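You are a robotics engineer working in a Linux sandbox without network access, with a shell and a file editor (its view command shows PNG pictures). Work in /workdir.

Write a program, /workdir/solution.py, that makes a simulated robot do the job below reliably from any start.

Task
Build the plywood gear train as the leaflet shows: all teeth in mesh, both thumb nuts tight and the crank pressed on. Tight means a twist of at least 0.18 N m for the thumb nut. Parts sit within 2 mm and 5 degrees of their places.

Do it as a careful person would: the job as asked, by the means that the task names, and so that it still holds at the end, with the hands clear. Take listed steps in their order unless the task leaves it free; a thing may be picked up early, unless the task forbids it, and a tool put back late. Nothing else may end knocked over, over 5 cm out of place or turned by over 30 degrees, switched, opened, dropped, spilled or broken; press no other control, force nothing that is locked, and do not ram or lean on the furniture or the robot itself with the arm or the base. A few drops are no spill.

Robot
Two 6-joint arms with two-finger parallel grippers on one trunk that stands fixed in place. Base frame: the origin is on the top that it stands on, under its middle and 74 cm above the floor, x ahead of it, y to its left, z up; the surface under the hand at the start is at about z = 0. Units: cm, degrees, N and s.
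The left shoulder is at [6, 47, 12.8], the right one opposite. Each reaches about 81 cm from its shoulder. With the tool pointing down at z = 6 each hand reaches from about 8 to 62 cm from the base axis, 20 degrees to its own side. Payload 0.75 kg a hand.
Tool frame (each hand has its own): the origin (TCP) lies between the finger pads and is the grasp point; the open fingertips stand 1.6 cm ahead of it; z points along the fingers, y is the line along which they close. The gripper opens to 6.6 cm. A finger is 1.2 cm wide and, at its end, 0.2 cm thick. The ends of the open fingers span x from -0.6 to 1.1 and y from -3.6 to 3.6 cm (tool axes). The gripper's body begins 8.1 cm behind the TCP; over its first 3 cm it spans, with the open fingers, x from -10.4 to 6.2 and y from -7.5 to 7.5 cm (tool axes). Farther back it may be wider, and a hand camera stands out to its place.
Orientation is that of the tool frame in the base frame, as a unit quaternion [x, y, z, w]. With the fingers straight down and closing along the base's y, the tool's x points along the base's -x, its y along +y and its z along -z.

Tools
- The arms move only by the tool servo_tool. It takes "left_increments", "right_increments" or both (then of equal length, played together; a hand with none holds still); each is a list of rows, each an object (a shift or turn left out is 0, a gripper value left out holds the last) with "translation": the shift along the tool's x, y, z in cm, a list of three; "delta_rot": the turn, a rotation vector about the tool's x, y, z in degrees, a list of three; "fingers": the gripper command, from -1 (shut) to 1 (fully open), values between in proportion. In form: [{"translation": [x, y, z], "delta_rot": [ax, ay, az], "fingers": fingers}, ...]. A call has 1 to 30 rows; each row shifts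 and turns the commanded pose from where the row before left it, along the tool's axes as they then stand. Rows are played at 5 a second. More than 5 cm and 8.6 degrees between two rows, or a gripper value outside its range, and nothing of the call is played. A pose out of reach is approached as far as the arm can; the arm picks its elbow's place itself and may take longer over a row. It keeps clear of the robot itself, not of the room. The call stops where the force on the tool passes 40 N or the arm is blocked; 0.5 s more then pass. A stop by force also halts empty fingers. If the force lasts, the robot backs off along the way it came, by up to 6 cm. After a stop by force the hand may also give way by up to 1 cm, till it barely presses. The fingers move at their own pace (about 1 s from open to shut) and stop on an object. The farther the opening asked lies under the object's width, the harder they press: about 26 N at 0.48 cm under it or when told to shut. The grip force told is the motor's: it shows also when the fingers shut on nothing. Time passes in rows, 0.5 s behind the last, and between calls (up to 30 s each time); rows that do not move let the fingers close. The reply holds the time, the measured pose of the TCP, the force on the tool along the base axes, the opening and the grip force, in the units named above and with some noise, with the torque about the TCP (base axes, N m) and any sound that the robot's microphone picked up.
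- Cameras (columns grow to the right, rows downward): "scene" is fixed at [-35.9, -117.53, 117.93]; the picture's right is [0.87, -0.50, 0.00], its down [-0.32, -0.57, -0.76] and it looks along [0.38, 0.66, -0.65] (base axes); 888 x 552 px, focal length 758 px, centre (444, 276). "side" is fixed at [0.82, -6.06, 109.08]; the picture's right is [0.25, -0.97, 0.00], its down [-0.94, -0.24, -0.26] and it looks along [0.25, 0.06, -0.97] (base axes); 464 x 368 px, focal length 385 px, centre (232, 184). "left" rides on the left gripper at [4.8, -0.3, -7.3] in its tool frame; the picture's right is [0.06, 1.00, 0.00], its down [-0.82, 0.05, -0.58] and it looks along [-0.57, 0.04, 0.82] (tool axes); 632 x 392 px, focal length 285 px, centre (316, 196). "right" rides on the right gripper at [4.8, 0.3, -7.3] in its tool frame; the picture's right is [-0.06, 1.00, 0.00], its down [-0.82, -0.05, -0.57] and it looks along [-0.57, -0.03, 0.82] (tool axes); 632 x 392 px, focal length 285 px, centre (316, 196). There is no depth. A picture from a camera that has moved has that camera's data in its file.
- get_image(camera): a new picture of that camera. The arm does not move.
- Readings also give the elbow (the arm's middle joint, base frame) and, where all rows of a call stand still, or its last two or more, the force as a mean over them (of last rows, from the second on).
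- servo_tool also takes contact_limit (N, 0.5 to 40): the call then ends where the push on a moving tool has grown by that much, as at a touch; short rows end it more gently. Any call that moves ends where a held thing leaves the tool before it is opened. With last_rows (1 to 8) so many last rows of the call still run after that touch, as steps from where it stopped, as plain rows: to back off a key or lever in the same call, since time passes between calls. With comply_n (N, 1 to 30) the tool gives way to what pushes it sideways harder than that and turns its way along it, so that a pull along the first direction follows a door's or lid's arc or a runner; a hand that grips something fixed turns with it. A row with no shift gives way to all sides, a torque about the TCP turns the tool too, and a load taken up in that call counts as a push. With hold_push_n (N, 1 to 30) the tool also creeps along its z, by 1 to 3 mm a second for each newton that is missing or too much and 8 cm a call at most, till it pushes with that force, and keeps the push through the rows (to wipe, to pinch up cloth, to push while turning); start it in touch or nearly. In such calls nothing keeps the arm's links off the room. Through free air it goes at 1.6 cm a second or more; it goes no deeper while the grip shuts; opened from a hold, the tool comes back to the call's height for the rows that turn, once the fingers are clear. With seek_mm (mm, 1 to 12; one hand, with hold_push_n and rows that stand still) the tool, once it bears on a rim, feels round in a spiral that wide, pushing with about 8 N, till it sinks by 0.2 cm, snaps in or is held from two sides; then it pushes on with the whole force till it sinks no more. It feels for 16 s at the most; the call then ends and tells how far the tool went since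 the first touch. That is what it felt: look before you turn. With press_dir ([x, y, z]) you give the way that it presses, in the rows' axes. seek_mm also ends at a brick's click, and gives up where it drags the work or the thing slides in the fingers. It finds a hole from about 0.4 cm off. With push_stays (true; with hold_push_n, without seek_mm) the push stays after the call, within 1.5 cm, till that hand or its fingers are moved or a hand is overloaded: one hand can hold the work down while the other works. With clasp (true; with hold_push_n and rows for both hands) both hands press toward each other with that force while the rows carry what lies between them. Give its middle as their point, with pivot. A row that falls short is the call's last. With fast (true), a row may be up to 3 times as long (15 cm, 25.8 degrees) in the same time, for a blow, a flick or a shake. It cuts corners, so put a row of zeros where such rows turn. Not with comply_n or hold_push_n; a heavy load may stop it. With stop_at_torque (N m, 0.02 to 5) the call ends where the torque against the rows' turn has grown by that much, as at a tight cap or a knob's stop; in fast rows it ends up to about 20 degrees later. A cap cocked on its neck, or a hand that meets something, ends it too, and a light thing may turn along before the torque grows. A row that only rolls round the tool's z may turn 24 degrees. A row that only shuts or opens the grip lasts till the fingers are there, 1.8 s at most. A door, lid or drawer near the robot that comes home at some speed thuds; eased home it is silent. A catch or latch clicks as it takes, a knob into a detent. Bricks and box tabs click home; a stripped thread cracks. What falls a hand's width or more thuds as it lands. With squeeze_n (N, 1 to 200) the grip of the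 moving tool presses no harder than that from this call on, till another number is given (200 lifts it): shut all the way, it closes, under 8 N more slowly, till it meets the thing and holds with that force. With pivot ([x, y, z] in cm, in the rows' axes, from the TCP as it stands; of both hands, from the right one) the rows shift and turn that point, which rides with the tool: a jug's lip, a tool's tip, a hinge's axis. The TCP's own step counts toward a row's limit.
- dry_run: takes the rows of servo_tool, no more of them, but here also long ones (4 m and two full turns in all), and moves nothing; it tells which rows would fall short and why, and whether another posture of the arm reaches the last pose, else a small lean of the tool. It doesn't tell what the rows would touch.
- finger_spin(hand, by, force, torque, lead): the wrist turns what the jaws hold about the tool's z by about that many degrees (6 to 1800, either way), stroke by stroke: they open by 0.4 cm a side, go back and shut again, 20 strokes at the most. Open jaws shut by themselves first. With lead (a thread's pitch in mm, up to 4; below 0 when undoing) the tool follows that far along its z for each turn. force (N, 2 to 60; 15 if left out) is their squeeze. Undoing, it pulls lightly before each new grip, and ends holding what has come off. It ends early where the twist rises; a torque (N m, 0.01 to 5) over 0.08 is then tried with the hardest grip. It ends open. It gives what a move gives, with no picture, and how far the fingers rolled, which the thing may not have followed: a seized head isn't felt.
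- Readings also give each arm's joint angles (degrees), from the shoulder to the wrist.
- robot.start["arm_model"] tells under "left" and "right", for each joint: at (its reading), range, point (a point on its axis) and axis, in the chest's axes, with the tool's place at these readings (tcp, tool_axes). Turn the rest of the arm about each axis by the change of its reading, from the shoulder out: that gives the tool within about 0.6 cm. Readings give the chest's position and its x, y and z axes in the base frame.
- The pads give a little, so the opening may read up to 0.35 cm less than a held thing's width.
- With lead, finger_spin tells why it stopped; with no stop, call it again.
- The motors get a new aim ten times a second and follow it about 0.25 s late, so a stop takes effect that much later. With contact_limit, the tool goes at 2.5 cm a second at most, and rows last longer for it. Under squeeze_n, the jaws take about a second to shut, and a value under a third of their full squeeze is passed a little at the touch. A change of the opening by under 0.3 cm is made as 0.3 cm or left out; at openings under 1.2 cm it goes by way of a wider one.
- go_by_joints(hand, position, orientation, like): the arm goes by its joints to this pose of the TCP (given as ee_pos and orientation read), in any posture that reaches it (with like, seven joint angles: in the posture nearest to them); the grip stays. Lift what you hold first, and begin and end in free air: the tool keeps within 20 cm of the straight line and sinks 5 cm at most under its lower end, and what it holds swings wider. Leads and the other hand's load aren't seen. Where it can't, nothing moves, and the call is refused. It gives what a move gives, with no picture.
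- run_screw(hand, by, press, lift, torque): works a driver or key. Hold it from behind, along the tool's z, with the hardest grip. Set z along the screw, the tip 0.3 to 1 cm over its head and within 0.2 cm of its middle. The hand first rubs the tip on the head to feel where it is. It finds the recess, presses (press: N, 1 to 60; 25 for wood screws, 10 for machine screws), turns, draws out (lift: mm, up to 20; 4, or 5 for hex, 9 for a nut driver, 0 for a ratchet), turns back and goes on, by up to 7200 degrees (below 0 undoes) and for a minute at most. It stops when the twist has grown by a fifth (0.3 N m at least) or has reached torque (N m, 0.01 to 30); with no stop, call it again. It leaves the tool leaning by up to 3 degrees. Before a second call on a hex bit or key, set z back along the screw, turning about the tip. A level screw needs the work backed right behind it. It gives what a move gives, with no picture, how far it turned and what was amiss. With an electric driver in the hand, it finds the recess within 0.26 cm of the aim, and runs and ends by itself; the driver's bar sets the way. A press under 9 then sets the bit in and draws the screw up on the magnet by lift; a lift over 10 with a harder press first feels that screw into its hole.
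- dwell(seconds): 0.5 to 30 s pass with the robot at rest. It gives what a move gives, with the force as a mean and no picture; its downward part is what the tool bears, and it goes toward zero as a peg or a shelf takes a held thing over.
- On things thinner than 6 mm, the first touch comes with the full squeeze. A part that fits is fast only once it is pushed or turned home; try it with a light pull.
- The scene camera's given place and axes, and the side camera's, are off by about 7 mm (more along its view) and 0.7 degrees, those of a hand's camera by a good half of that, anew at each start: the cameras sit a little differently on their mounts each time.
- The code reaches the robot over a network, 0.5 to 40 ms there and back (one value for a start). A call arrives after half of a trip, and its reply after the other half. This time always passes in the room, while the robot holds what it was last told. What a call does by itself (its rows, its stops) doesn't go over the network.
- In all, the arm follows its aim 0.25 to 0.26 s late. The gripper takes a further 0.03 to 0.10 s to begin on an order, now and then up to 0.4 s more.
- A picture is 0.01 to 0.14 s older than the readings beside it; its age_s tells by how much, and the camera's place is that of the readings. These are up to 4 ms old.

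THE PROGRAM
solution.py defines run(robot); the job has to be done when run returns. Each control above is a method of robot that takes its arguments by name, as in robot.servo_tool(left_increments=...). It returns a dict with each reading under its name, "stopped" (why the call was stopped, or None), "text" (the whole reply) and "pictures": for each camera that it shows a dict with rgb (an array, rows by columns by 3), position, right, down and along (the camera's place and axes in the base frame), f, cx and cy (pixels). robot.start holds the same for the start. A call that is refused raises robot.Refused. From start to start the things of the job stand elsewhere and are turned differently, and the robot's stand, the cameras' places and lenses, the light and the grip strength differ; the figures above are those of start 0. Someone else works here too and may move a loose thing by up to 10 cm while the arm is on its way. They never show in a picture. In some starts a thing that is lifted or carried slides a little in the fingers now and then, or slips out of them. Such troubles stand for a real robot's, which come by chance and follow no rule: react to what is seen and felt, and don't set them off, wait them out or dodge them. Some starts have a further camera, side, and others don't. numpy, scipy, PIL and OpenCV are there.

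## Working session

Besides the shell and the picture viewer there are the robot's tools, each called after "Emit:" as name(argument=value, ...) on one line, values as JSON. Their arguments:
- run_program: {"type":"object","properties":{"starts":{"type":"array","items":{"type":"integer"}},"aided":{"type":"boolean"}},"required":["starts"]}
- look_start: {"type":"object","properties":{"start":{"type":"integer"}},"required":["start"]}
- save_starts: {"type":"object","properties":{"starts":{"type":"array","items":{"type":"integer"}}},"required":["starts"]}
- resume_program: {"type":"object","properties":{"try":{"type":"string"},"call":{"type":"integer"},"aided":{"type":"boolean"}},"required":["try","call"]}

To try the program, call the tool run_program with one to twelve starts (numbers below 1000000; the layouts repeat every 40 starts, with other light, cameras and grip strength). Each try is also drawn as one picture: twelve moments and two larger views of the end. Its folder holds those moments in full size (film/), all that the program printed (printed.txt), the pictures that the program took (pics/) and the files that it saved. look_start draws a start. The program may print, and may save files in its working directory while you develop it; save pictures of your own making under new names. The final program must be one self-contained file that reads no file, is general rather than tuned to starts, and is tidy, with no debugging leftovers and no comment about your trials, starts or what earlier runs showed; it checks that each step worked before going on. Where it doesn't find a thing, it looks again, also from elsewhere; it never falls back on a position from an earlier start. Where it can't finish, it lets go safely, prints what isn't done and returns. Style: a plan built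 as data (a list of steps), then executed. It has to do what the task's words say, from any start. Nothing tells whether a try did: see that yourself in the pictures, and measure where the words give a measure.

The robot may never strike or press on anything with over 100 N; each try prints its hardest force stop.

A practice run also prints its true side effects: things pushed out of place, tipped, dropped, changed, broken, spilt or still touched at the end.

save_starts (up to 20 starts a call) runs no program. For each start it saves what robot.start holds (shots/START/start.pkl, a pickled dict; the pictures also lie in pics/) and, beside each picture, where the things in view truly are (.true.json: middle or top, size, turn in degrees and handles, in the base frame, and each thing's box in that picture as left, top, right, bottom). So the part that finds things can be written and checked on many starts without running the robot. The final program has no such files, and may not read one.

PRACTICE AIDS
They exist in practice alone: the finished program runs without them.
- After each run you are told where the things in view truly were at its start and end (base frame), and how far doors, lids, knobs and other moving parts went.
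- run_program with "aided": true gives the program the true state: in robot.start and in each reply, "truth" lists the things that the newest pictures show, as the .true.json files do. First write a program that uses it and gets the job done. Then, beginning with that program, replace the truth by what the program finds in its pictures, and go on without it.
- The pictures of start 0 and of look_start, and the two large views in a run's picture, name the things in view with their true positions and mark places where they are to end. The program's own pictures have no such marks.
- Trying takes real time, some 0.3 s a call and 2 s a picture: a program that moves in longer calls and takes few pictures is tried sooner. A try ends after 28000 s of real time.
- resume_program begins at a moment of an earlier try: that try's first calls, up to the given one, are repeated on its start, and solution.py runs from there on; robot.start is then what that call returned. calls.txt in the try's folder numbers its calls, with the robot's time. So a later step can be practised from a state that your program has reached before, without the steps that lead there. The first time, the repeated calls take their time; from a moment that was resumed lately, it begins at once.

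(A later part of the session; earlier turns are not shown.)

```bash
cd /workdir; cat src/p0_geometry.py src/p1_vision.py
```

```text
"""Builds the plywood gear train as its leaflet shows. Units: cm, degrees, N.

The hand cameras find the plate and the parts by fitting their outlines. The same fits tell how far each
hand truly lies from its reading. Each step of PLAN takes one part, puts it on its peg and is checked by eye.
"""
import copy
from contextlib import suppress
from dataclasses import dataclass, replace
from functools import cached_property
from itertools import product

import cv2
import numpy as np
from scipy.linalg import block_diag
from scipy.spatial.transform import Rotation

cv2.setNumThreads(1)


class Trouble(Exception):
    """Something did not work as it should have."""


# ---------------------------------------------------------------- geometry

X, Y, Z = np.eye(3)
DOWN = np.diag([-1.0, 1.0, -1.0])


def rot(vector):
    """Rotation matrix of a rotation vector in radians."""
    return cv2.Rodrigues(np.asarray(vector, float))[0]


def rotvec(matrix):
    """Rotation vector of a rotation matrix, in radians."""
    return Rotation.from_matrix(matrix).as_rotvec()


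def turn(axis, degrees):
    return rot(np.asarray(axis) * np.radians(degrees))


def frame(place=(0, 0, 0), axes=None):
    pose = np.eye(4)
    pose[:3, 3] = place
    if axes is not None:
        pose[:3, :3] = axes
    return pose


def spun(pose, degrees):
    return pose @ frame(axes=turn(Z, degrees))


def shifted(pose, shift):
    return frame(pose[:3, 3] + shift, pose[:3, :3])


def stance(pose):
    """1 if the z axis of a pose points up, -1 if it points down, 0 if it lies on its side."""
    return int(np.round(0.71 * pose[2, 2]))


def levelled(pose):
    """The nearest pose whose z axis is exactly vertical or horizontal."""
    axis = pose[:3, 2]
    level = stance(pose) * Z if stance(pose) else unit(axis * (1, 1, 0))
    return frame(pose[:3, 3], turn(unit(cross(axis, level)), angle_between(axis, level)) @ pose[:3, :3])


def inv(pose):
    return np.linalg.inv(pose)


def carry(pose, points):
    return np.asarray(points, float) @ pose[:3, :3].T + pose[:3, 3]


def length(vector):
    return float(np.linalg.norm(vector))


def unit(vectors):
    vectors = np.asarray(vectors, float)
    return vectors / (np.linalg.norm(vectors, axis=-1, keepdims=True) + 1e-12)


def cross(a, b):
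    return a[..., [1, 2, 0]] * b[..., [2, 0, 1]] - a[..., [2, 0, 1]] * b[..., [1, 2, 0]]


def wrap(angle, period=360.0):
    return (angle + period / 2) % period - period / 2


def heading(vector):
    return np.degrees(np.arctan2(vector[1], vector[0]))


def angle_between(a, b):
    return np.degrees(np.arccos(np.clip(a @ b, -1, 1)))


def radial(angles):
    return np.stack([np.cos(angles), np.sin(angles), np.zeros_like(angles)], -1)


def difference(pose, other):
    """Shift and rotation vector that lead from other to pose."""
    return np.r_[pose[:3, 3] - other[:3, 3], rotvec(pose[:3, :3] @ other[:3, :3].T)]


def nudged(pose, step):
    return frame(pose[:3, 3] + step[:3], rot(step[3:6]) @ pose[:3, :3])


def apart(pose, other):
    """Distance and angle between two poses."""
    step = difference(pose, other)
    return length(step[:3]), np.degrees(length(step[3:]))


def attitude(yaw, tilt=0.0):
    """Axes of a tool that points down; with tilt its fingers point forward, away from its camera."""
    return turn(Z, yaw) @ turn(Y, -tilt) @ DOWN
HOOK = []  # DEV
def DEBUG(*a): [h(*a) for h in HOOK]  # DEV
LOGS = []  # DEV
def LOG(*a): [h(*a) for h in LOGS]  # DEV
from p0_geometry import *

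# ---------------------------------------------------------------- solids

# Ranges of hue (degrees), saturation and value, with the table top as white and value 1.
COLOURS = {
    "plate": ((36, 75), (0.11, 0.36), (0.65, 9)),
    "wood": ((28, 40), (0.36, 0.60), (0.55, 9)),
    "knob": ((26, 44), (0.22, 0.56), (0.55, 9)),
    "bridge": ((30, 46), (0.28, 0.52), (0.95, 9)),
    "burnt": ((15, 38), (0.42, 1.1), (0.08, 0.80)),
    "brown": ((15, 30), (0.48, 0.72), (0.30, 1.6)),
    "orange": ((17, 31), (0.68, 1.1), (0.45, 9)),
    "yellow": ((38, 58), (0.52, 1.1), (0.40, 9)),
    "brass": ((37, 68), (0.44, 1.1), (0.35, 9)),
    "green": ((75, 135), (0.28, 1.1), (0.25, 9)),
    "blue": ((195, 235), (0.35, 1.1), (0.25, 9)),
    "red": ((-12, 12), (0.45, 1.1), (0.35, 9)),
    "black": ((-999, 999), (-1, 0.40), (-1, 0.52)),
    "table": ((-999, 999), (-1, 0.14), (0.45, 1.5)),
    "paper": ((-999, 999), (-1, 0.12), (1.3, 9)),
}
# Edges that are told by contrast alone: the inner side is the brighter one, or either is.
BRIGHTER, EITHER = "brighter", "either"
EDGE_TYPES = list(COLOURS) + [BRIGHTER, EITHER]


def likeness(hsv, colour):
    """How well white-balanced HSV values suit a colour, from 0 to 1."""
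    hue = np.where(hsv[..., 0] > 300, hsv[..., 0] - 360, hsv[..., 0])
    result = 1.0
    for values, (low, high), soft in zip((hue, hsv[..., 1], hsv[..., 2]), COLOURS[colour], (6, 0.1, 0.2)):
        result = result * np.clip(np.minimum(values - low, high - values) / soft + 0.7, 0, 1)
    return result


def slab(values, target, low, high):
    """The stretch of the lines from values to target that lies between low and high."""
    ends = (np.array([[low], [high]]) - values) / (target - values + 1e-9)
    return np.maximum(ends.min(0), 0.0), np.minimum(ends.max(0), 1.0)


def bore_edge(middle, radius):
    out = radial(np.linspace(0, 2 * np.pi, 28, endpoint=False))
    return middle + radius * out, cross(Z, out), -out, EITHER


class Solid:
    """A piece of a body. For hiding and touching it counts as an upright cylinder, or as its box if it has one.

    Its method edges(eye) yields points, tangents, outward directions and the type of each edge seen from eye."""

    pose, box, radius, span = np.eye(4), None, 0.0, (0.0, 0.0)

    def hides(self, points, eye, margin):
        start, stop = slab(points[:, 2], eye[2], self.span[0] + 0.03, self.span[1] - 0.03)
        if self.box is None:
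            ray = (eye - points)[:, :2]
            nearest = np.clip(-np.sum(points[:, :2] * ray, 1) / (np.sum(ray * ray, 1) + 1e-9), start, stop)
            gap = np.linalg.norm(points[:, :2] + nearest[:, None] * ray, axis=1)
            return (start < stop) & (gap < self.radius + margin)
        for k in (0, 1):
            first, last = slab(points[:, k], eye[k], self.box[0, k] - margin, self.box[1, k] + margin)
            start, stop = np.maximum(start, first), np.minimum(stop, last)
        return start < stop

    def room(self, points):
        """How clear of the solid the points are. A hand keeps its height well, so room above counts fourfold."""
        if self.box is None:
            beside = np.hypot(points[:, 0], points[:, 1]) - self.radius
        else:
            beside = np.maximum(self.box[0] - points[:, :2], points[:, :2] - self.box[1]).max(1)
        return np.maximum(beside, np.maximum(4 * (points[:, 2] - self.span[1]), self.span[0] - points[:, 2]))


class Lathe(Solid):
    """A convex turned solid; its profile lists (radius, height) from the bottom up."""

    def __init__(self, profile, colour, at=(0, 0), bore=0.0, top=None):
        self.profile, self.colour, self.bore, self.top = np.array(profile, float), colour, bore, top
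        self.pose = frame((*at, 0))
        self.radius = self.profile[:, 0].max()
        self.span = self.profile[0, 1], self.profile[-1, 1]
        self.points = self.radius * radial(np.radians(np.arange(0, 360, 30)))

    def edges(self, eye):
        rise = np.diff(self.profile, axis=0)
        normals = np.vstack([[0, -1], unit(np.c_[rise[:, 1], -rise[:, 0]]), [0, 1]])
        for i, (radius, height) in enumerate(self.profile):
            out = radial(np.linspace(0, 2 * np.pi, int(16 + 24 * radius), endpoint=False))
            points, along = radius * out + height * Z, cross(Z, out)
            below, above = (n[0] * out + n[1] * Z for n in normals[i:i + 2])
            sees_below, sees_above = (np.sum(n * (eye - points), 1) > 0 for n in (below, above))
            rim = sees_below != sees_above
            yield points[rim], along[rim], (below + above)[rim], self.colour
            if self.top and i == len(rise):
                crease = sees_below & sees_above
                yield points[crease], along[crease], out[crease], self.top
        distance, bearing = np.hypot(*eye[:2]) + 1e-9, np.arctan2(eye[1], eye[0])
        for (radius, height), (wider, higher), (n_out, n_up) in zip(self.profile, rise, normals[1:]):
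            cosine = (radius - n_up * (eye[2] - height) / n_out) / distance
            if abs(cosine) < 1:
                count = max(1, int(higher / 0.16))
                share = ((np.arange(count) + 0.5) / count)[:, None]
                for out in radial(bearing + np.arccos(cosine) * np.array([-1, 1])):
                    along = np.tile(wider * out + higher * Z, (count, 1))
                    yield radius * out + height * Z + share * along, along, np.tile(out, (count, 1)), self.colour
        if self.bore and not self.span[0] < eye[2] < self.span[1]:
            yield bore_edge((0, 0, self.span[int(eye[2] > self.span[1])]), self.bore)


class Prism(Solid):
    """A flat solid; its outline runs anticlockwise and its bores are (x, y, radius)."""

    def __init__(self, outline, span, colour, side, bores=(), spacing=0.3, crease=None, rounding=0.0):
        outline = np.c_[np.array(outline, float), np.zeros(len(outline))]
        self.span, self.colour, self.side, self.bores = span, colour, side, bores
        self.crease, self.rounding = crease, rounding
        self.radius = np.linalg.norm(outline, axis=1).max()
        if not 0.9 < np.ptp(outline[:, 0]) / np.ptp(outline[:, 1]) < 1.1:
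            self.box = np.array([outline.min(0)[:2], outline.max(0)[:2]])
        points, along = [], []
        for a, b in zip(outline, np.roll(outline, -1, axis=0)):
            count = max(1, int(length(b - a) / spacing))
            points += [a + (b - a) * (k + 0.5) / count for k in range(count)]
            along += [unit(b - a)] * count
        self.points, self.along = np.array(points), np.array(along)
        self.out = cross(self.along, Z)

    def edges(self, eye):
        front = np.sum(self.out * (eye - self.points), 1) > 0
        for height, face in zip(self.span, (-Z, Z)):
            seen = (eye[2] - height) * face[2] > 0
            points, along, out = (values[front != seen] for values in (self.points + height * Z, self.along, self.out))
            if self.rounding:
                normal = unit(cross(along, eye - points))
                normal *= np.sign(np.sum(normal * (out + face), 1))[:, None]
                points = points + self.rounding * (normal - out - face)
            yield points, along, out + face, self.colour if seen else self.side
            if seen:
                yield self.points[front] + height * Z, self.along[front], self.out[front], self.crease
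                yield from (bore_edge((x, y, height), radius) for x, y, radius in self.bores)


class Lines(Solid):
    """Bare edges, each given as (start, end, outward direction, number of points)."""

    def __init__(self, lines, colour):
        self.lines, self.colour = lines, colour

    def edges(self, eye):
        for start, end, out, count in self.lines:
            points = np.linspace(start, end, count + 2)[1:-1]
            yield points, np.tile(end - start, (count, 1)), np.tile(out, (count, 1)), self.colour


def placed(body, pose):
    return [(solid, pose @ solid.pose) for solid in body]


def hidden(points, eye, solids, margin):
    """For each placed solid, which of the points it hides from the eye."""
    backs = [inv(pose) for _, pose in solids]
    return np.array([solid.hides(carry(back, points), carry(back, eye), margin)
                     for (solid, _), back in zip(solids, backs)], bool).reshape(len(solids), len(points))


# ---------------------------------------------------------------- pictures

def balanced(rgb, white):
    """A white-balanced picture. Channels that are overexposed are made up as they are on pale wood."""
    red, green, blue = cv2.split(rgb.astype(np.float32) / np.float32(white))
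    lost = np.clip((rgb.astype(np.float32) - 245) / 8, 0, 1)
    green += lost[..., 1] * np.maximum(1.19 * blue - green, 0) * (blue < green)
    red += lost[..., 0] * np.maximum(1.08 * green - red, 0)
    return cv2.GaussianBlur(cv2.merge([red, green, blue]), (0, 0), 0.6)


class View:
    """A white-balanced picture. Its pose places the camera in the frame that the fits use."""

    def __init__(self, picture, white, pose):
        self.rgb = balanced(picture["rgb"], white)
        self.f, self.centre = picture["f"], np.array([picture["cx"], picture["cy"]]) - 0.5
        self.pose = pose
        self.clear = np.zeros(self.rgb.shape[:2], np.uint8)
        self.clear[2:-2, 2:-2] = 1

    @property
    def eye(self):
        return self.pose[:3, 3]

    def seen_from(self, pose):
        other = copy.copy(self)
        other.pose = pose
        return other

    def pixels(self, points):
        local = carry(inv(self.pose), points)
        return self.centre + self.f * local[..., :2] / np.maximum(local[..., 2:], 0.2)

    def on_level(self, pixel, height):
        ray = self.pose[:3, :3] @ np.r_[(pixel - self.centre) / self.f, 1]
        return self.eye + ray * (height - self.eye[2]) / min(ray[2], -0.05)

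    def cover(self, points):
        """Leaves out the part of the picture that the hull of the points takes up."""
        hull = cv2.convexHull(np.round(self.pixels(points)).astype(np.int32))
        cv2.fillConvexPoly(self.clear, hull, 0)
        cv2.polylines(self.clear, [hull], True, 0, 2)

    def shows(self, pixels):
        spots = np.clip(np.round(pixels).astype(int), 0, np.array(self.clear.shape[::-1]) - 1)
        return self.clear[spots[..., 1], spots[..., 0]] > 0

    def colours(self, pixels):
        pixels = np.float32(pixels)
        return cv2.remap(self.rgb, pixels[..., 0], pixels[..., 1], cv2.INTER_LINEAR, borderMode=cv2.BORDER_REPLICATE)

    def vote(self, points, colour):
        """For a grid of points: up to 0.6 where it has the colour, down to -0.4 where not, 0 where unseen."""
        pixels = self.pixels(points)
        return (likeness(cv2.cvtColor(self.colours(pixels), cv2.COLOR_RGB2HSV), colour) - 0.4) * self.shows(pixels)

    def blobs(self, colour):
        """Middle pixel and area of each patch of a colour."""
        mask = np.uint8(likeness(cv2.cvtColor(self.rgb, cv2.COLOR_RGB2HSV), colour) > 0.5)
        mask = cv2.morphologyEx(mask, cv2.MORPH_CLOSE, np.ones((3, 3), np.uint8)) & self.clear
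        mask = cv2.morphologyEx(mask, cv2.MORPH_OPEN, np.ones((2, 2), np.uint8))
        _, _, stats, middles = cv2.connectedComponentsWithStats(mask)
        return [(middle - 0.5, area) for middle, area in zip(middles[1:], stats[1:, 4]) if area > 12]

    def edge_strength(self, pixels, normals, types, reach):
        """Along each normal: how much each offset looks like an edge of its type, and where that edge is."""
        offsets = np.arange(-reach - 3, reach + 4)
        spots = pixels[:, None] + offsets[None, :, None] * normals[:, None]
        rgb = self.colours(spots)
        hsv, light = cv2.cvtColor(rgb, cv2.COLOR_RGB2HSV), rgb.mean(2)
        slope = np.linalg.norm(rgb[:, 2:] - rgb[:, :-2], axis=2)
        before, peak, after = slope[:, 1:-3], slope[:, 2:-2], slope[:, 3:-1]
        inner, outer = slice(1, -5), slice(5, -1)
        suits = np.ones_like(peak)
        for index in np.unique(types):
            rows, name = types == index, EDGE_TYPES[index]
            if name in COLOURS:
                like = likeness(hsv[rows], name)
                inside = np.maximum(like[:, inner], like[:, :-6])
                suits[rows] = inside * (1 - 0.75 * np.minimum(like[:, outer], like[:, 6:]))
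            elif name == BRIGHTER:
                suits[rows] = np.clip(4 * (light[rows, inner] / (light[rows, outer] + 0.02) - 1.03), 0, 1)
        contrast = peak / (light[:, 3:-3] + 0.25)
        clear = self.shows(spots)
        strength = suits * contrast / (contrast + 0.15) * (contrast > 0.04) * (clear[:, inner] & clear[:, outer])
        strength *= (peak >= before) & (peak > after) & (peak >= 0.8 * np.maximum(slope[:, :-4], slope[:, 4:]))
        shift = np.clip(0.5 * (after - before) / (2 * peak - before - after + 1e-6), -0.5, 0.5)
        return strength, offsets[3:-3] + shift

    def outline(self, solids, blockers):
        """The visible edge points of placed solids, their outward normals and types, and whose they are."""
        chunks = [np.zeros((0, 11))]
        for owner, (solid, pose) in enumerate(solids):
            for points, along, out, name in solid.edges(carry(inv(pose), self.eye)):
                if name is None:
                    continue
                tags = np.tile([EDGE_TYPES.index(name), owner], (len(points), 1))
                chunks.append(np.hstack([carry(pose, points), along @ pose[:3, :3].T, out @ pose[:3, :3].T, tags]))
        table = np.vstack(chunks)
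        table = table[self.shows(self.pixels(table[:, :3]))]
        starts = table[:, :3] + 0.12 * unit(self.eye - table[:, :3])
        others = table[:, 10] != np.arange(len(solids))[:, None]
        behind = np.vstack([hidden(starts, self.eye, solids, 0.05) & others, hidden(starts, self.eye, blockers, 0.15)])
        table = table[~behind.any(0)]
        normals = unit(cross(table[:, 3:6], table[:, :3] - self.eye))
        normals *= np.sign(np.sum(normals * table[:, 6:9], 1))[:, None]
        return table[:, :3], normals, table[:, 9].astype(int), table[:, 10].astype(int)


class Fit:
    """Fits the pose of a model to the edges in a view.

    The model is a list of (body, pose in the model, spins): a body that spins may turn about its own z.
    slack is how far the guess may be off: three shifts in cm and three turns in degrees.
    support is the share of the visible outline that lies on edges, count the number of its points that do."""

    def __init__(self, view, model, guess, slack, reaches=(12, 6, 3), blockers=()):
        self.view, self.model, self.pose, self.blockers = view, model, guess, blockers
        self.spins, self.covariance = np.zeros(len(model)), np.eye(6)
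        slack = np.r_[slack[:3], np.radians([*slack[3:], *(4 if spins else 0.001 for _, _, spins in model)])]
        for reach in reaches:
            self.improve(guess, slack, reach)

    @property
    def merit(self):
        return self.count * self.support

    def improve(self, guess, slack, reach):
        view = self.view
        poses = [spun(self.pose @ pose, np.degrees(spin)) for (_, pose, _), spin in zip(self.model, self.spins)]
        solids = [item for (body, _, _), pose in zip(self.model, poses) for item in placed(body, pose)]
        points, normals, types, owners = view.outline(solids, self.blockers)
        self.support, self.count = 0.0, 0
        if len(points) < 8:
            return
        owners = np.array([k for k, (body, _, _) in enumerate(self.model) for _ in body])[owners]
        rows, across = np.arange(len(points)), (normals @ view.pose[:3, :3])[:, :2]
        scale = view.f / carry(inv(view.pose), points)[:, 2] / np.linalg.norm(across, axis=1)
        pixels, across = view.pixels(points), unit(across)
        strength, offsets = view.edge_strength(pixels, across, types, reach)
        jacobian, axes = np.zeros((len(points), len(slack))), np.array(poses)[owners]
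        jacobian[:, :3], jacobian[:, 3:6] = normals, cross(points - self.pose[:3, 3], normals)
        jacobian[rows, 6 + owners] = np.sum(cross(axes[:, :3, 2], points - axes[:, :3, 3]) * normals, 1)
        jacobian *= scale[:, None]
        drift, step = np.r_[difference(self.pose, guess), self.spins], np.zeros(len(slack))
        for width in np.geomspace(0.7 * reach, max(0.18 * reach, 0.6), 6):
            votes = strength * np.exp(-0.5 * ((offsets - (jacobian @ step)[:, None]) / width) ** 2)
            best = votes.argmax(1)
            weighted = jacobian.T * votes[rows, best] / max(width, 1.0) ** 2
            information = weighted @ jacobian + np.diag(slack ** -2.0)
            step = np.linalg.solve(information, weighted @ offsets[rows, best] - drift / slack ** 2)
        self.pose, self.spins = nudged(self.pose, step), self.spins + step[6:]
        self.covariance = np.linalg.inv(information)[:6, :6]
        hits = (strength[rows, best] > 0.12) & (np.abs(offsets[rows, best] - jacobian @ step) < 1.2)
        self.count, self.support = int(hits.sum()), float(hits.mean())
        self.debug = pixels + across * (jacobian @ step)[:, None], hits  # DEV


def fit_body(view, body, guess, slack, reaches=(12, 6, 3), blockers=()):
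    return Fit(view, [(body, np.eye(4), False)], guess, slack, reaches, blockers)


def find_patch(views, colour, level, depth, width):
    """The level rectangle that best covers a colour and has none of it just before it, or None."""
    along, across = np.meshgrid(np.arange(0, 66, 0.5), np.arange(-55, 55, 0.5), indexing="ij")
    grid = np.stack([along, across, np.full_like(along, level)], -1)
    rows, columns = int(2 * depth), int(2 * width)
    kernel = np.vstack([-np.ones((6, columns)), np.ones((rows, columns)), np.zeros((6, columns))])
    best, found = 0.15 * rows * columns, None
    for yaw in range(-21, 22, 3):
        points = grid @ turn(Z, yaw).T
        votes = np.float32(np.clip(sum(view.vote(points, colour) for view in views), -0.5, 1))
        scores = cv2.filter2D(votes, -1, kernel, borderType=cv2.BORDER_CONSTANT)
        if scores.max() > best:
            best, found = scores.max(), frame(points.reshape(-1, 3)[scores.argmax()], turn(Z, yaw))
    return found
```

```bash
cd /workdir; cat src/p2_kit.py src/p3_arm.py
```

```text
from p1_vision import *

# ---------------------------------------------------------------- the kit

# The plate's frame lies on its top at the middle axle, x away from the robot. Pegs are (x, y, height of the tip).
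PLATE_TOP = 1.8
AXLES = {"left axle": (0, 6.0, 5.1), "middle axle": (0, 0, 5.1), "right axle": (0, -5.6, 5.1),
         "front axle": (-5.889, 2.6, 2.6)}
STUDS = {"left stud": (0, 11.7, 5.75), "right stud": (0, -10.7, 5.75)}
PEGS = {**AXLES, **STUDS, "shaft": (-5.889, 2.6, 4.3), "studs": (0, 0.5, 5.9)}


def rod(radius, low, high, colour, **more):
    return Lathe([(radius, low), (radius, high)], colour, **more)


def block(x_range, y_range, z_range, colour=None, **more):
    (near, far), (right, left) = x_range, y_range
    return Prism([(near, right), (far, right), (far, left), (near, left)], z_range, colour, None, **more)


def half_round(x, y, radius, facing):
    return list((x, y) + radius * radial(np.radians(facing + np.linspace(-90, 90, 7)))[:, :2])


def wheel(teeth, span, colour, crease, **more):
    flank = [(0.2 * teeth - 0.47, 0.30), (0.2 * teeth, 0.285), (0.2 * teeth + 0.38, 0.10)]
    tooth = [(radius, -half, 0) for radius, half in flank] + [(radius, half, 0) for radius, half in flank[::-1]]
    outline = [(turn(Z, 360 * k / teeth) @ corner)[:2] for k in range(teeth) for corner in tooth]
    return Prism(outline, span, colour, "burnt", crease=crease, **more)


def double_gear(colour):
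    return [wheel(20, (0, 0.6), colour, colour), wheel(10, (0.6, 1.8), BRIGHTER, colour, bores=[(0, 0, 0.415)])]


def tube(height, bore, colour):
    return [rod(1.0, 0, height, colour, bore=bore, top=BRIGHTER)]


def bridge_body():
    corners = [(0.3 * x, 11.5 * y) + 0.9 * radial(np.radians(start + np.linspace(0, 90, 5)))[:, :2]
               for x, y, start in ((1, 1, 0), (-1, 1, 90), (-1, -1, 180), (1, -1, 270))]
    rings = {"yellow": 5.5, "green": -0.5, "red": -6.1}
    bores = [(0, 11.2, 0.32), (0, -11.2, 0.32)] + [(0, y, 0.42) for y in rings.values()]
    return [Prism(np.vstack(corners), (0, 0.6), "bridge", "burnt", bores=bores, crease="bridge"),
            *(rod(0.93, 0.6, 0.605, colour, at=(0, y)) for colour, y in rings.items())]


def nut_body():
    corners = 1.4 * radial(np.radians(np.arange(15, 360, 30)))[:, :2]
    return [Prism(corners, (0.4, 1.3), "brass", EITHER, bores=[(0, 0, 0.32)], spacing=0.17, crease=EITHER),
            rod(0.8, 0, 0.4, EITHER, bore=0.32)]


def crank_body():
    return [rod(1.2, 0, 1.2, "orange", bore=0.61),
            Prism([(0.9, 0.8), (0.9, -0.8), *half_round(2.7, 0, 0.8, 0)], (0, 0.6), "burnt", "burnt", spacing=0.15),
            rod(0.49, 0.6, 1.17, "knob", at=(2.7, 0)),
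            Lathe([(0.49, 1.17), (0.8, 1.7), (0.8, 2.77), (0.6, 2.98)], "knob", at=(2.7, 0))]


PLATE = [block((-10.2, 5.19), (-13, 14), (-PLATE_TOP, 0), "plate", rounding=0.2),
         *(Lathe([(0.4, 0), (0.4, tip - 0.32), (0.2, tip)], "wood", at=(x, y)) for x, y, tip in AXLES.values()),
         *(rod(0.29, 0, tip, EITHER, at=(x, y)) for x, y, tip in STUDS.values())]
PLATE_TABS = [block((-4, -1), (-15.8, 16.8), (-PLATE_TOP, -1))]
BRIDGE_REST = [block((-1.5, 1.5), span, (-1.4, top)) for span, top in
               (((-7.5, 7.5), -0.9), ((-7.5, -5.5), 0), ((5.5, 7.5), 0))]
LEAFLET = [block((0.45 * height, 20), (-22, 22), (0, height + 3)) for height in range(0, 27, 3)]
UPRIGHT = np.eye(4)
FULL_OPENING = 6.6


@dataclass
class Pinch:
    """A way to hold a part."""
    width: float          # between the pads
    heights: tuple        # the lowest and the highest at which they hold it, above what it lies on
    yaws: tuple = tuple(range(0, 360, 15))  # ways the hand may face that hold it alike, from its x or its fallen bore
    at: tuple = (0, 0, 0)                   # the middle of the grip, in the part's frame
    stance: int = 1                         # in which the part is taken so
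    across: float = 0.28                    # the middle of the grip along the tool's x

    @property
    def opening(self):
        """With which the hand comes and goes."""
        return min(self.width + 1.5, FULL_OPENING)


@dataclass(eq=False)
class Kind:
    """A kind of part. Its frame lies on its underside, in its bore."""
    name: str
    body: list
    marks: list                # (colour, point); the first is the middle of the patch by which it is found
    patch: float               # area of that patch, cm2
    pinches: list
    period: float = 0          # turn after which it looks the same; 0 if it is round
    rests: tuple = (UPRIGHT,)  # ways it may lie on a level top
    spills: tuple = ()         # further ways in which it may come to rest after a fall

    @property
    def radius(self):
        return max(solid.radius + length(solid.pose[:2, 3]) for solid in self.body)

    @property
    def height(self):
        return max(solid.span[1] for solid in self.body)

    @cached_property
    def points(self):
        return np.vstack([carry(solid.pose, solid.points[::1 + len(solid.points) // 40] + height * Z)
                          for solid in self.body for height in solid.span])


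def disc_marks(colour, radius):
    return [(colour, (0, 0, 0.8))] + [(name, distance * out + 0.5 * Z) for out in radial(np.arange(16) * np.pi / 8)
                                      for name, distance in ((colour, radius), ("table", radius + 1.3))]


def on_its_side(radius, roll=0):
    return frame((0, 0, radius), turn(X, 90) @ turn(Z, roll))


def fallen(width, low, yaws, at):
    """Pinches for a part that lies on its side."""
    return [Pinch(width, (low, low + 1.8), (yaw,), at, 0) for yaw in yaws]


def tube_kind(name, height, bore, colour, patch, lowest):
    pinches = [Pinch(2.0, (lowest, height)), *fallen(2.0, 0.25, (0, 180), (0, 0, max(height - 0.8, 0.65 * height))),
               *fallen(height, 0.25, (90, 270), (0, 0, height / 2))]
    return Kind(name, tube(height, bore, colour), [(colour, (0, 0, height / 2))], patch, pinches, spills=(on_its_side(1),))


BY_TEETH, BY_HUB = Pinch(4.55, (0.85, 1.8), tuple(range(0, 360, 36))), Pinch(2.2, (0.85, 1.8))
BY_FLATS = Pinch(2.75, (0.3, 1.3), tuple(range(0, 360, 30)), across=0)  # a nut has to lie on the wrist's axis
KINDS = {kind.name: kind for kind in (
    tube_kind("short spacer", 1.1, 0.416, "brown", 3.2, 0.25),
    tube_kind("tall spacer", 2.2, 0.416, "brown", 4.2, 0.7),
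    tube_kind("pillar", 4.1, 0.33, "black", 6.0, 2.95),
    Kind("yellow gear", double_gear("yellow"), disc_marks("yellow", 3.4), 42, [BY_TEETH], 36),
    Kind("green gear", double_gear("green"), disc_marks("green", 3.4), 42, [BY_TEETH], 36),
    Kind("red gear", [wheel(18, (0, 0.6), "red", "red"), rod(1.1, 0.6, 1.8, None, bore=0.415)],
         disc_marks("red", 3.0), 38, [BY_HUB], 20),
    Kind("blue gear", [wheel(14, (0, 0.6), "blue", "blue"), rod(1.1, 0.6, 3.05, None),
                       Lathe([(0.61, 3.05), (0.61, 3.97), (0.43, 4.3)], "wood")],
         disc_marks("blue", 2.2), 22, [replace(BY_HUB, heights=(1.3, 2.8))], 360 / 14),
    Kind("bridge", bridge_body(), [("green", (0, -0.5, 0.6)), ("yellow", (0.65, 5.5, 0.6)), ("red", (0.65, -6.1, 0.6)),
                                   ("bridge", (0, 9, 0.6)), ("bridge", (0, -9, 0.6))], 2.0,
         [Pinch(2.4, (-0.35, 0.6), (yaw,), (0, y, 0)) for yaw in (90, 270) for y in (0, -2.8, 2.8, -9.3, 9.3)],
         360, (frame((0, 0, 1.4)),), (frame((0, 0, 0.7)), UPRIGHT)),
    Kind("thumb nut", nut_body(), [("brass", (0, 0, 0.9))], 6.0,
         [BY_FLATS, replace(BY_FLATS, heights=(0.12, 0.9), stance=-1, across=0.28),
          *fallen(2.75, 0.55, (0, 180), (0, 0, 0.9))],
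         30, spills=(on_its_side(1.35), frame((0, 0, 1.3), turn(X, 180)))),
    Kind("crank", crank_body(), [("orange", (0, 0, 0.6)), ("orange", (-0.8, 0, 0.6)), ("burnt", (1.9, 0, 0.2)),
                                 ("burnt", (3.1, 0, 0.2)), ("knob", (2.7, 0, 2.7)), ("knob", (2.7, 0, 1.9))], 3.5,
         [*(Pinch(2.4, (0.2, 1.2), (yaw,)) for yaw in (0, 180)), *fallen(4.7, 0.2, (0, 180), (1.15, 0, 1.05)),
          *fallen(1.2, 0.2, (90, 270), (0, 0, 0.6))],
         360, (on_its_side(1.2, -8), on_its_side(1.2, 188), UPRIGHT)),
)}


@dataclass(eq=False)
class Part:
    kind: Kind
    pose: np.ndarray
    trust: float = 0.0

    @property
    def solids(self):
        return placed(self.kind.body, self.pose)

    @property
    def upright(self):
        return stance(self.pose) == 1

    @property
    def floor(self):
        """The height of what it lies on."""
        return carry(levelled(self.pose), self.kind.points)[:, 2].min()

    @property
    def pinches(self):
        return [pinch for pinch in self.kind.pinches if pinch.stance == stance(self.pose)]

    def lies_like(self, other):
        return apart(self.pose, other.pose)[0] < 2 and angle_between(self.pose[:3, 2], other.pose[:3, 2]) < 30

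    def hold_in(self, tool):
        """Its pose in a hand that takes it. Upside down, it counts as having its x along the fingers' closing line."""
        spins = np.arange(0, 180, self.kind.period) if stance(self.pose) < 0 else (0,)
        return max((spun(inv(tool) @ levelled(self.pose), spin) for spin in spins), key=lambda hold: abs(hold[1, 0]))
from p2_kit import *

# ---------------------------------------------------------------- the arms

UPPER_ARM, FOREARM, HAND = 30.59, 30.0, 20.0
WORTH_REVERSING = np.radians([0.2, 0.2, 0.25, 0, 0, 0.2])  # least motion for which a joint is turned back
FINGERTIP = np.array([0.28, 0, 1.62])
FINGER_EDGES = (((0.77, 0.22, 1.62), (1.35, 1.39, -1.2), (1, 1, 1), 12),
                ((-0.2, -0.01, 1.62), (-1.75, 0.42, -2.7), (0, -1, 0), 16),
                ((0.77, 0, 1.62), (-0.2, -0.01, 1.62), (0, -1, 0), 6))
FINGER_HULLS = ([(0.77, 0, 1.62), (0.77, 0.22, 1.62), (-0.2, 0, 1.62), (2.0, 2.7, -4.3), (-2.6, 0.65, -5),
                 (-2, 6, -4.3), (2.0, 0.5, -4.3)],
                [(2.9, 0.5, -4.6), (2.9, 3.2, -4.6), (-2.6, 0.65, -5), (-2, 9, -5)])
FIXTURES = [(rod(radius, 0, height, None), frame((x, y, 0))) for x, y, radius, height in (
    (0, 0, 4.6, 8), (0, 0, 3, 90), (6, 47, 10, 2), (6, -47, 10, 2), (6, 47, 6, 14), (6, -47, 6, 14))]
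SHOULDER_ROOM = [(rod(9.6, 3, 12, None), frame((6, y, 0))) for y in (47, -47)]  # which the arms keep clear of


def on_fingers(points, opening):
    """Points given from one pad's plane, for each of the two fingers."""
    return [(np.array(points, float) + (0, opening / 2, 0)) * (1, side, 1) for side in (1, -1)]


def hand_points(opening):
    """Points on the outside of the hand, with room to spare round its body."""
    finger = [(0.28 + x * (0.5 + 0.33 * back), y * (0.25 + 0.45 * back), 1.62 - back)
              for back in (0, 0.8, 1.7, 2.7, 3.8, 5, 6.3) for x in (-1, 0, 1) for y in (0, 1)]
    rail = [(x, y, -7.2) for x in (-3.5, 0, 3.5) for y in np.linspace(-8, 8, 9)]
    housings = [(x, y, z) for x in (-11, -8.5, -6, 5, 6.8) for y in (-3.5, -1.2, 1.2, 3.5) for z in (-7.4, -11.5)]
    wrist = [(x, y, z) for x in (-4, 4) for y in (-4, 4) for z in (-16, -21)]
    return np.vstack([*on_fingers(finger, opening), rail, housings, wrist])


def camera_pose(picture):
    axes = np.array([picture["right"], picture["down"], picture["along"]]).T
    return frame(picture["position"], Rotation.from_matrix(axes).as_matrix())


class Posture:
    """How an arm stands, elbow up, to hold its tool at a pose."""

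    def __init__(self, shoulder, pose):
        tip, pointing = pose[:3, 3], pose[:3, 2]
        wrist = tip - HAND * pointing
        line = wrist - shoulder
        self.span, self.radius = length(line), length(line[:2])
        side = unit(cross(Z, line))
        cosine = (UPPER_ARM ** 2 + self.span ** 2 - FOREARM ** 2) / (2 * UPPER_ARM * self.span)
        elbow = shoulder + UPPER_ARM * rot(-side * np.arccos(min(cosine, 0.999))) @ unit(line)
        forearm = unit(wrist - elbow)
        hinge = unit(cross(forearm, pointing))
        axes = np.array([Z, side, side, forearm, hinge, pointing])
        pivots = np.array([shoulder, shoulder, elbow, wrist, wrist, wrist])
        self.jacobian = np.vstack([cross(axes, tip - pivots).T, axes.T])
        self.wrist_axes = np.array([cross(hinge, pointing), hinge, pointing]).T
        self.bend, self.twist = angle_between(forearm, pointing), angle_between(hinge, side)
        self.roll = heading(self.wrist_axes.T @ pose[:3, 0])
        # By so much friction holds each joint behind its aim; at the shoulder it grows with the load.
        self.play = np.radians([0.26, 0.14 + 0.012 * self.radius, 0.42, 0.08, 0.08, 0.22])

    def joint_motion(self, pose, start):
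        return np.linalg.solve(self.jacobian, difference(pose, start))

    def possible(self, margin=1.0):
        """Whether the arm can stand so. A plan keeps a margin that is not needed when it is carried out."""
        lengths = self.span - 16, 59.2 - self.span, self.radius - 9
        angles = self.bend - 18, 124 - self.bend, 76 - self.twist, 162 - abs(self.roll)
        return min(lengths) > 0.8 * margin and min(angles) > 5 * margin


class Misreading:
    """Learns how far a hand truly lies from its reading: a Gaussian process over what its camera has told."""

    FIXED = np.r_[[0.4] * 3, np.radians([3] * 3), [0.4] * 3, np.radians(1)]
    LOCAL = np.r_[[0.2] * 3, np.radians([0.6] * 3)]
    NOISE = np.r_[[0.02] * 3, np.radians([0.08, 0.08, 0.3])]

    def __init__(self, shoulder):
        self.shoulder, self.samples = shoulder, []

    def describe(self, pose):
        """What errors fixed in the wrist and in the room do at a pose, and where the pose lies among others."""
        posture, basis = Posture(self.shoulder, pose), np.zeros((6, 10))
        basis[:3, :3] = basis[3:, 3:6] = posture.wrist_axes
        basis[:3, 6:9], basis[:, 9] = np.eye(3), np.r_[cross(Z, pose[:3, 3] - 30 * X), Z]
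        return basis * self.FIXED, np.r_[pose[:3, 3] / 25, pose[:3, 2] / 0.6, posture.roll / 200]

    def kernel(self, some, others):
        (bases, spots), (other_bases, other_spots) = (map(np.array, zip(*items)) for items in (some, others))
        near = np.exp(-0.5 * np.sum((spots[:, None] - other_spots) ** 2, 2))
        return np.vstack(bases) @ np.vstack(other_bases).T + np.kron(near, np.diag(self.LOCAL ** 2))

    def learn(self, reading, true, covariance):
        noise = 2 * covariance + np.diag(self.NOISE ** 2)
        self.samples = self.samples[-60:] + [(self.describe(reading), difference(true, reading), noise)]
        self.known, errors, noises = zip(*self.samples)
        spread = self.kernel(self.known, self.known) + block_diag(*noises)
        self.weights = np.linalg.solve(spread, np.concatenate(errors))

    def at(self, pose):
        return self.kernel([self.describe(pose)], self.known) @ self.weights if self.samples else np.zeros(6)


class Arm:
    """One arm with its hand and camera. Poses are true ones unless they are called readings."""

    def __init__(self, robot, side):
        self.robot, self.side, self.sign = robot, side, 1 if side == "left" else -1
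        self.shoulder = np.array([6, 47 * self.sign, 12.8])
        self.misreading = Misreading(self.shoulder)
        self.heard = ""
        self.note(robot.start)
        self.aim, self.aim_known = self.reading, False  # what the motors were last told
        self.mount = inv(self.reading) @ camera_pose(robot.start["pictures"][side])
        self.white = np.ones(3)
        self.held, self.hold = None, None  # the part in the hand, and its pose in the tool's frame
        self.shunned = []                  # grips that have failed

    def note(self, reply):
        side = self.side
        self.reading = frame(reply[side + "_ee_pos"], Rotation.from_quat(reply[side + "_orientation"]).as_matrix())
        self.opening, self.force = reply[side + "_width"], np.array(reply[side + "_contact_force"])
        self.torque = -np.dot(reply[side + "_moment"], self.reading[:3, 2])
        self.heard += reply.get("heard", "")
        return reply

    @property
    def pose(self):
        return self.true_pose(self.reading)

    @property
    def posture(self):
        return Posture(self.shoulder, self.reading)

    def true_pose(self, reading):
        return nudged(reading, self.misreading.at(reading))

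    def reading_for(self, pose):
        return nudged(pose, -self.misreading.at(nudged(pose, -self.misreading.at(pose))))

    def polar(self, pose):
        """A pose as bearing and distance from the shoulder, height, lean and roll."""
        offset = pose[:3, 3] - self.shoulder
        axes = turn(Z, -heading(offset)) @ pose[:3, :3] @ DOWN
        lean = unit(cross(Z, axes[:, 2])) * np.radians(angle_between(Z, axes[:, 2]))
        return np.r_[heading(offset), length(offset[:2]), offset[2], lean[:2], heading(rot(-lean) @ axes[:, 0])]

    def from_polar(self, values):
        bearing, distance, height, lean_x, lean_y, roll = values
        facing = turn(Z, bearing)
        axes = facing @ rot((lean_x, lean_y, 0)) @ turn(Z, roll) @ DOWN
        return frame(self.shoulder + facing @ (distance, 0, height), axes)

    def route(self, start, goal, step=3.6):
        """The poses on the way from start to goal, swinging about the shoulder, a row apart."""
        a, b = self.polar(start), self.polar(goal)
        change = np.abs(b - a)
        way = length([np.radians(change[0]) * max(a[1], b[1]), change[1], change[2]])
        turning = length([abs(b[0] + b[5] - a[0] - a[5]), np.degrees(length(change[3:5]))])
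        count = int(max(way / step, turning / 6.6, change[0] / 6.6)) + 1
        return [self.from_polar(values) for values in np.linspace(a, b, count + 1)[1:]]

    def play(self, rows, **options):
        """Plays rows. Returns why they were stopped, or None."""
        reply = self.note(self.robot.servo_tool(**{self.side + "_increments": rows}, **options))
        if reply["stopped"] or "hold_push_n" in options or "out of reach" in reply["text"]:
            self.aim, self.aim_known = self.reading, False
        return reply["stopped"]

    def lead(self, aims, step, opening=None):
        """Takes the motors' aim through poses, in rows of at most so many cm."""
        rows = []
        for aim in aims:
            change = difference(aim, self.aim)
            count = int(max(length(change[:3]) / step, np.degrees(length(change[3:])) / min(2.5 * step, 8))) + 1
            for _ in range(count):
                before, self.aim = self.aim, nudged(self.aim, change / count)
                row = inv(before) @ self.aim
                rows.append({"translation": row[:3, 3].tolist(), "delta_rot": np.degrees(rotvec(row[:3, :3])).tolist()})
        if opening is not None:
            rows[0].update(finger_row(opening))
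        for first in range(0, len(rows), 30):
            stopped = self.play(rows[first:first + 30])
            if stopped:
                raise Trouble(f"the {self.side} arm was stopped: {stopped}")

    def move(self, *poses, step=3.6, opening=None):
        """Goes through poses and comes to rest at the last, aiming ahead by what friction holds the joints back."""
        readings, aims = [self.reading], []
        for pose in poses:
            readings += self.route(readings[-1], self.reading_for(pose), step)
        lag = self.posture.joint_motion(self.aim, self.reading)
        for last, reading in zip(readings, readings[1:]):
            posture = Posture(self.shoulder, reading)
            motion = posture.joint_motion(reading, last)
            lag = np.clip(np.where(np.abs(motion) > 0.001, np.sign(motion), lag), -posture.play, posture.play)
            aims.append(nudged(reading, posture.jacobian @ lag))
        self.lead(aims + aims[-1:] * int(step > 1.2), 4.8, opening)
        if apart(readings[0], readings[-1])[0] > (8 if self.aim_known else 1.8):
            self.aim, self.aim_known = nudged(self.reading, posture.jacobian @ (0.8 * lag)), True

    def shift(self, vector, step=1.0):
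        self.move(shifted(self.pose, vector), step=step)

    def roll(self, degrees, per_row=23.0, **options):
        """Turns the last joint alone. Returns why it was stopped, or None."""
        count, self.aim = int(abs(degrees) / per_row) + 1, spun(self.aim, degrees)
        return self.play([{"delta_rot": [0, 0, degrees / count]}] * count, **options)

    def push(self, newtons, rocking=0, **options):
        """Presses straight down, rocking about the vertical by so many degrees a row."""
        down = -self.pose[2, :3]
        rows = [{"delta_rot": (rocking * way * down).tolist()} for way in (0, 1, 1, -1, -1, -1, -1, 1, 1, 0)]
        self.play(rows, hold_push_n=newtons, press_dir=down.tolist(), **options)

    def inch(self, pose, point):
        """A small step that brings a point of the tool to where a pose would put it.

        The big joints have much play. Where one would have to turn back by little, the wrist does its part."""
        posture, goal = self.posture, self.reading_for(pose)
        motion, lag = (posture.joint_motion(other, self.reading) for other in (goal, self.aim))
        used = (motion * lag > 0.4 * np.abs(motion) * posture.play) | (np.abs(motion) >= WORTH_REVERSING)
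        effect = posture.jacobian.copy()
        effect[:3] += cross(effect[3:].T, self.reading[:3, :3] @ point).T
        effect *= np.array([[30], [30], [6], [90], [90], [150]])
        motion, wanted = np.zeros(6), effect @ motion
        motion[used] = 0.9 * np.linalg.lstsq(effect[:, used], wanted, rcond=None)[0]
        way, most = np.sign(motion) * (np.abs(motion) > 0.0005), posture.play + np.radians(0.5)
        lag = np.clip(np.where(way, way * np.maximum(way * lag, posture.play), lag), -most, most)
        self.lead([nudged(self.reading, posture.jacobian @ joints) for joints in (lag, lag + motion)], 1.5)

    def error(self, pose, points, upward):
        """How far points that ride with the tool lie from where a pose would put them, with a weight for height."""
        return np.linalg.norm((carry(pose, points) - carry(self.pose, points)) * (1, 1, upward), axis=1).max()

    def settle(self, pose, points, near, upward=0.3):
        """Corrects the free hand's pose till the points lie near their places, asking less with each try.

        Returns how far off they stay."""
        if max(np.divide(apart(pose, self.pose), (1.2, 5))) > 1:
            self.move(pose, step=0.6)
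        for allowed in near * np.linspace(1, 2.5, 7):
            LOG('  settle', round(self.error(pose, points, upward), 3), difference(self.pose, pose) * [1, 1, 1, 57, 57, 57])  # DEV
            if self.error(pose, points, upward) < allowed:
                break
            before, posture = self.reading, self.posture
            self.inch(pose, np.mean(points, axis=0))
            # A joint that has just moved trails its aim by its play.
            motion, lag = posture.joint_motion(self.reading, before), posture.joint_motion(self.aim, self.reading)
            lag = np.where(np.abs(motion) > 0.0015, np.sign(motion) * posture.play, lag)
            self.aim = nudged(self.reading, posture.jacobian @ lag)
        return self.error(pose, points, upward)

    def relax(self):
        """Takes the motors' aim to where the hand is, so that it neither presses nor creeps."""
        self.lead([self.reading], 0.5)

    def set_fingers(self, opening):
        self.play([finger_row(opening)])

    def photograph(self):
        picture = self.robot.get_image(camera=self.side)["pictures"][self.side]
        return Shot(picture, self.reading, self.opening)

    def view_of(self, shot):
        tool = self.true_pose(shot.reading)
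        view = View(shot.picture, self.white, tool @ self.mount)
        for hull in FINGER_HULLS:
            for points in on_fingers(hull, shot.opening):
                view.cover(carry(tool, points))
        return view

    def refit_hold(self, shot):
        """Sees how the part lies in the hand, also after it has slid. Returns whether it is there."""
        view, body = self.view_of(shot).seen_from(self.mount), self.held.kind.body
        fit = fit_body(view, body, self.hold, [0.3, 0.08, 0.25, 1, 3, 3], (16, 8, 4, 3))
        if fit.support < 0.7:
            slides = [frame(FINGERTIP + (x, 0, z), turn(Y, tilt)) @ frame(-FINGERTIP)
                      for x, z, tilt in product((-0.4, 0, 0.4), (0, 0.5), (-12, 0, 12))]
            fits = [fit_body(view, body, slide @ self.hold, [0.3, 0.08, 0.3, 1, 6, 4], (12, 6, 3)) for slide in slides]
            fit = max(fit, *fits, key=lambda other: other.support + 0.08 * (other is fit))
        DEBUG("hold", view, fit, None)  # DEV
        LOG('  hold', fit.count, round(fit.support, 2), difference(fit.pose, self.hold) * [1, 1, 1, 57, 57, 57])  # DEV
        if fit.support > 0.5:
            self.hold = fit.pose
        return fit.support > 0.5

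    def calibrate(self, shots):
        """Takes the camera's white from the table top, and its place on the hand from the fingers' edges."""
        table = np.array([[(x, y, 0) for x in range(8, 50)] for y in range(-40, 40)], float)
        greys = []
        for view in map(self.view_of, shots):
            pixels = view.pixels(table)
            greys.append(view.colours(pixels)[view.shows(pixels)])
        self.white = self.white * np.median(np.vstack(greys), axis=0)
        at_camera, fits = frame(self.mount[:3, 3]), []
        for shot in shots:
            lines = [(start, end, np.multiply(out, (1, side, 1)), count) for *ends, out, count in FINGER_EDGES
                     for (start, end), side in zip(on_fingers(ends, shot.opening), (1, -1))]
            fits.append(Fit(View(shot.picture, self.white, self.mount), [([Lines(lines, "black")], inv(at_camera), False)],
                            at_camera, [0.5, 0.5, 0.5, 0.25, 0.25, 0.25], (40, 22, 10, 4, 3)))
        best = max(fit.support for fit in fits)
        if best < 0.6:
            raise Trouble(f"the {self.side} camera does not show its fingers")
        step = np.median([difference(fit.pose, at_camera) for fit in fits if fit.support > best - 0.1], axis=0)
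        self.mount = at_camera @ inv(nudged(at_camera, step)) @ self.mount


@dataclass
class Shot:
    picture: dict
    reading: np.ndarray
    opening: float


def finger_row(opening):
    return {"fingers": float(np.clip(2 * opening / FULL_OPENING - 1, -1, 1))}
```

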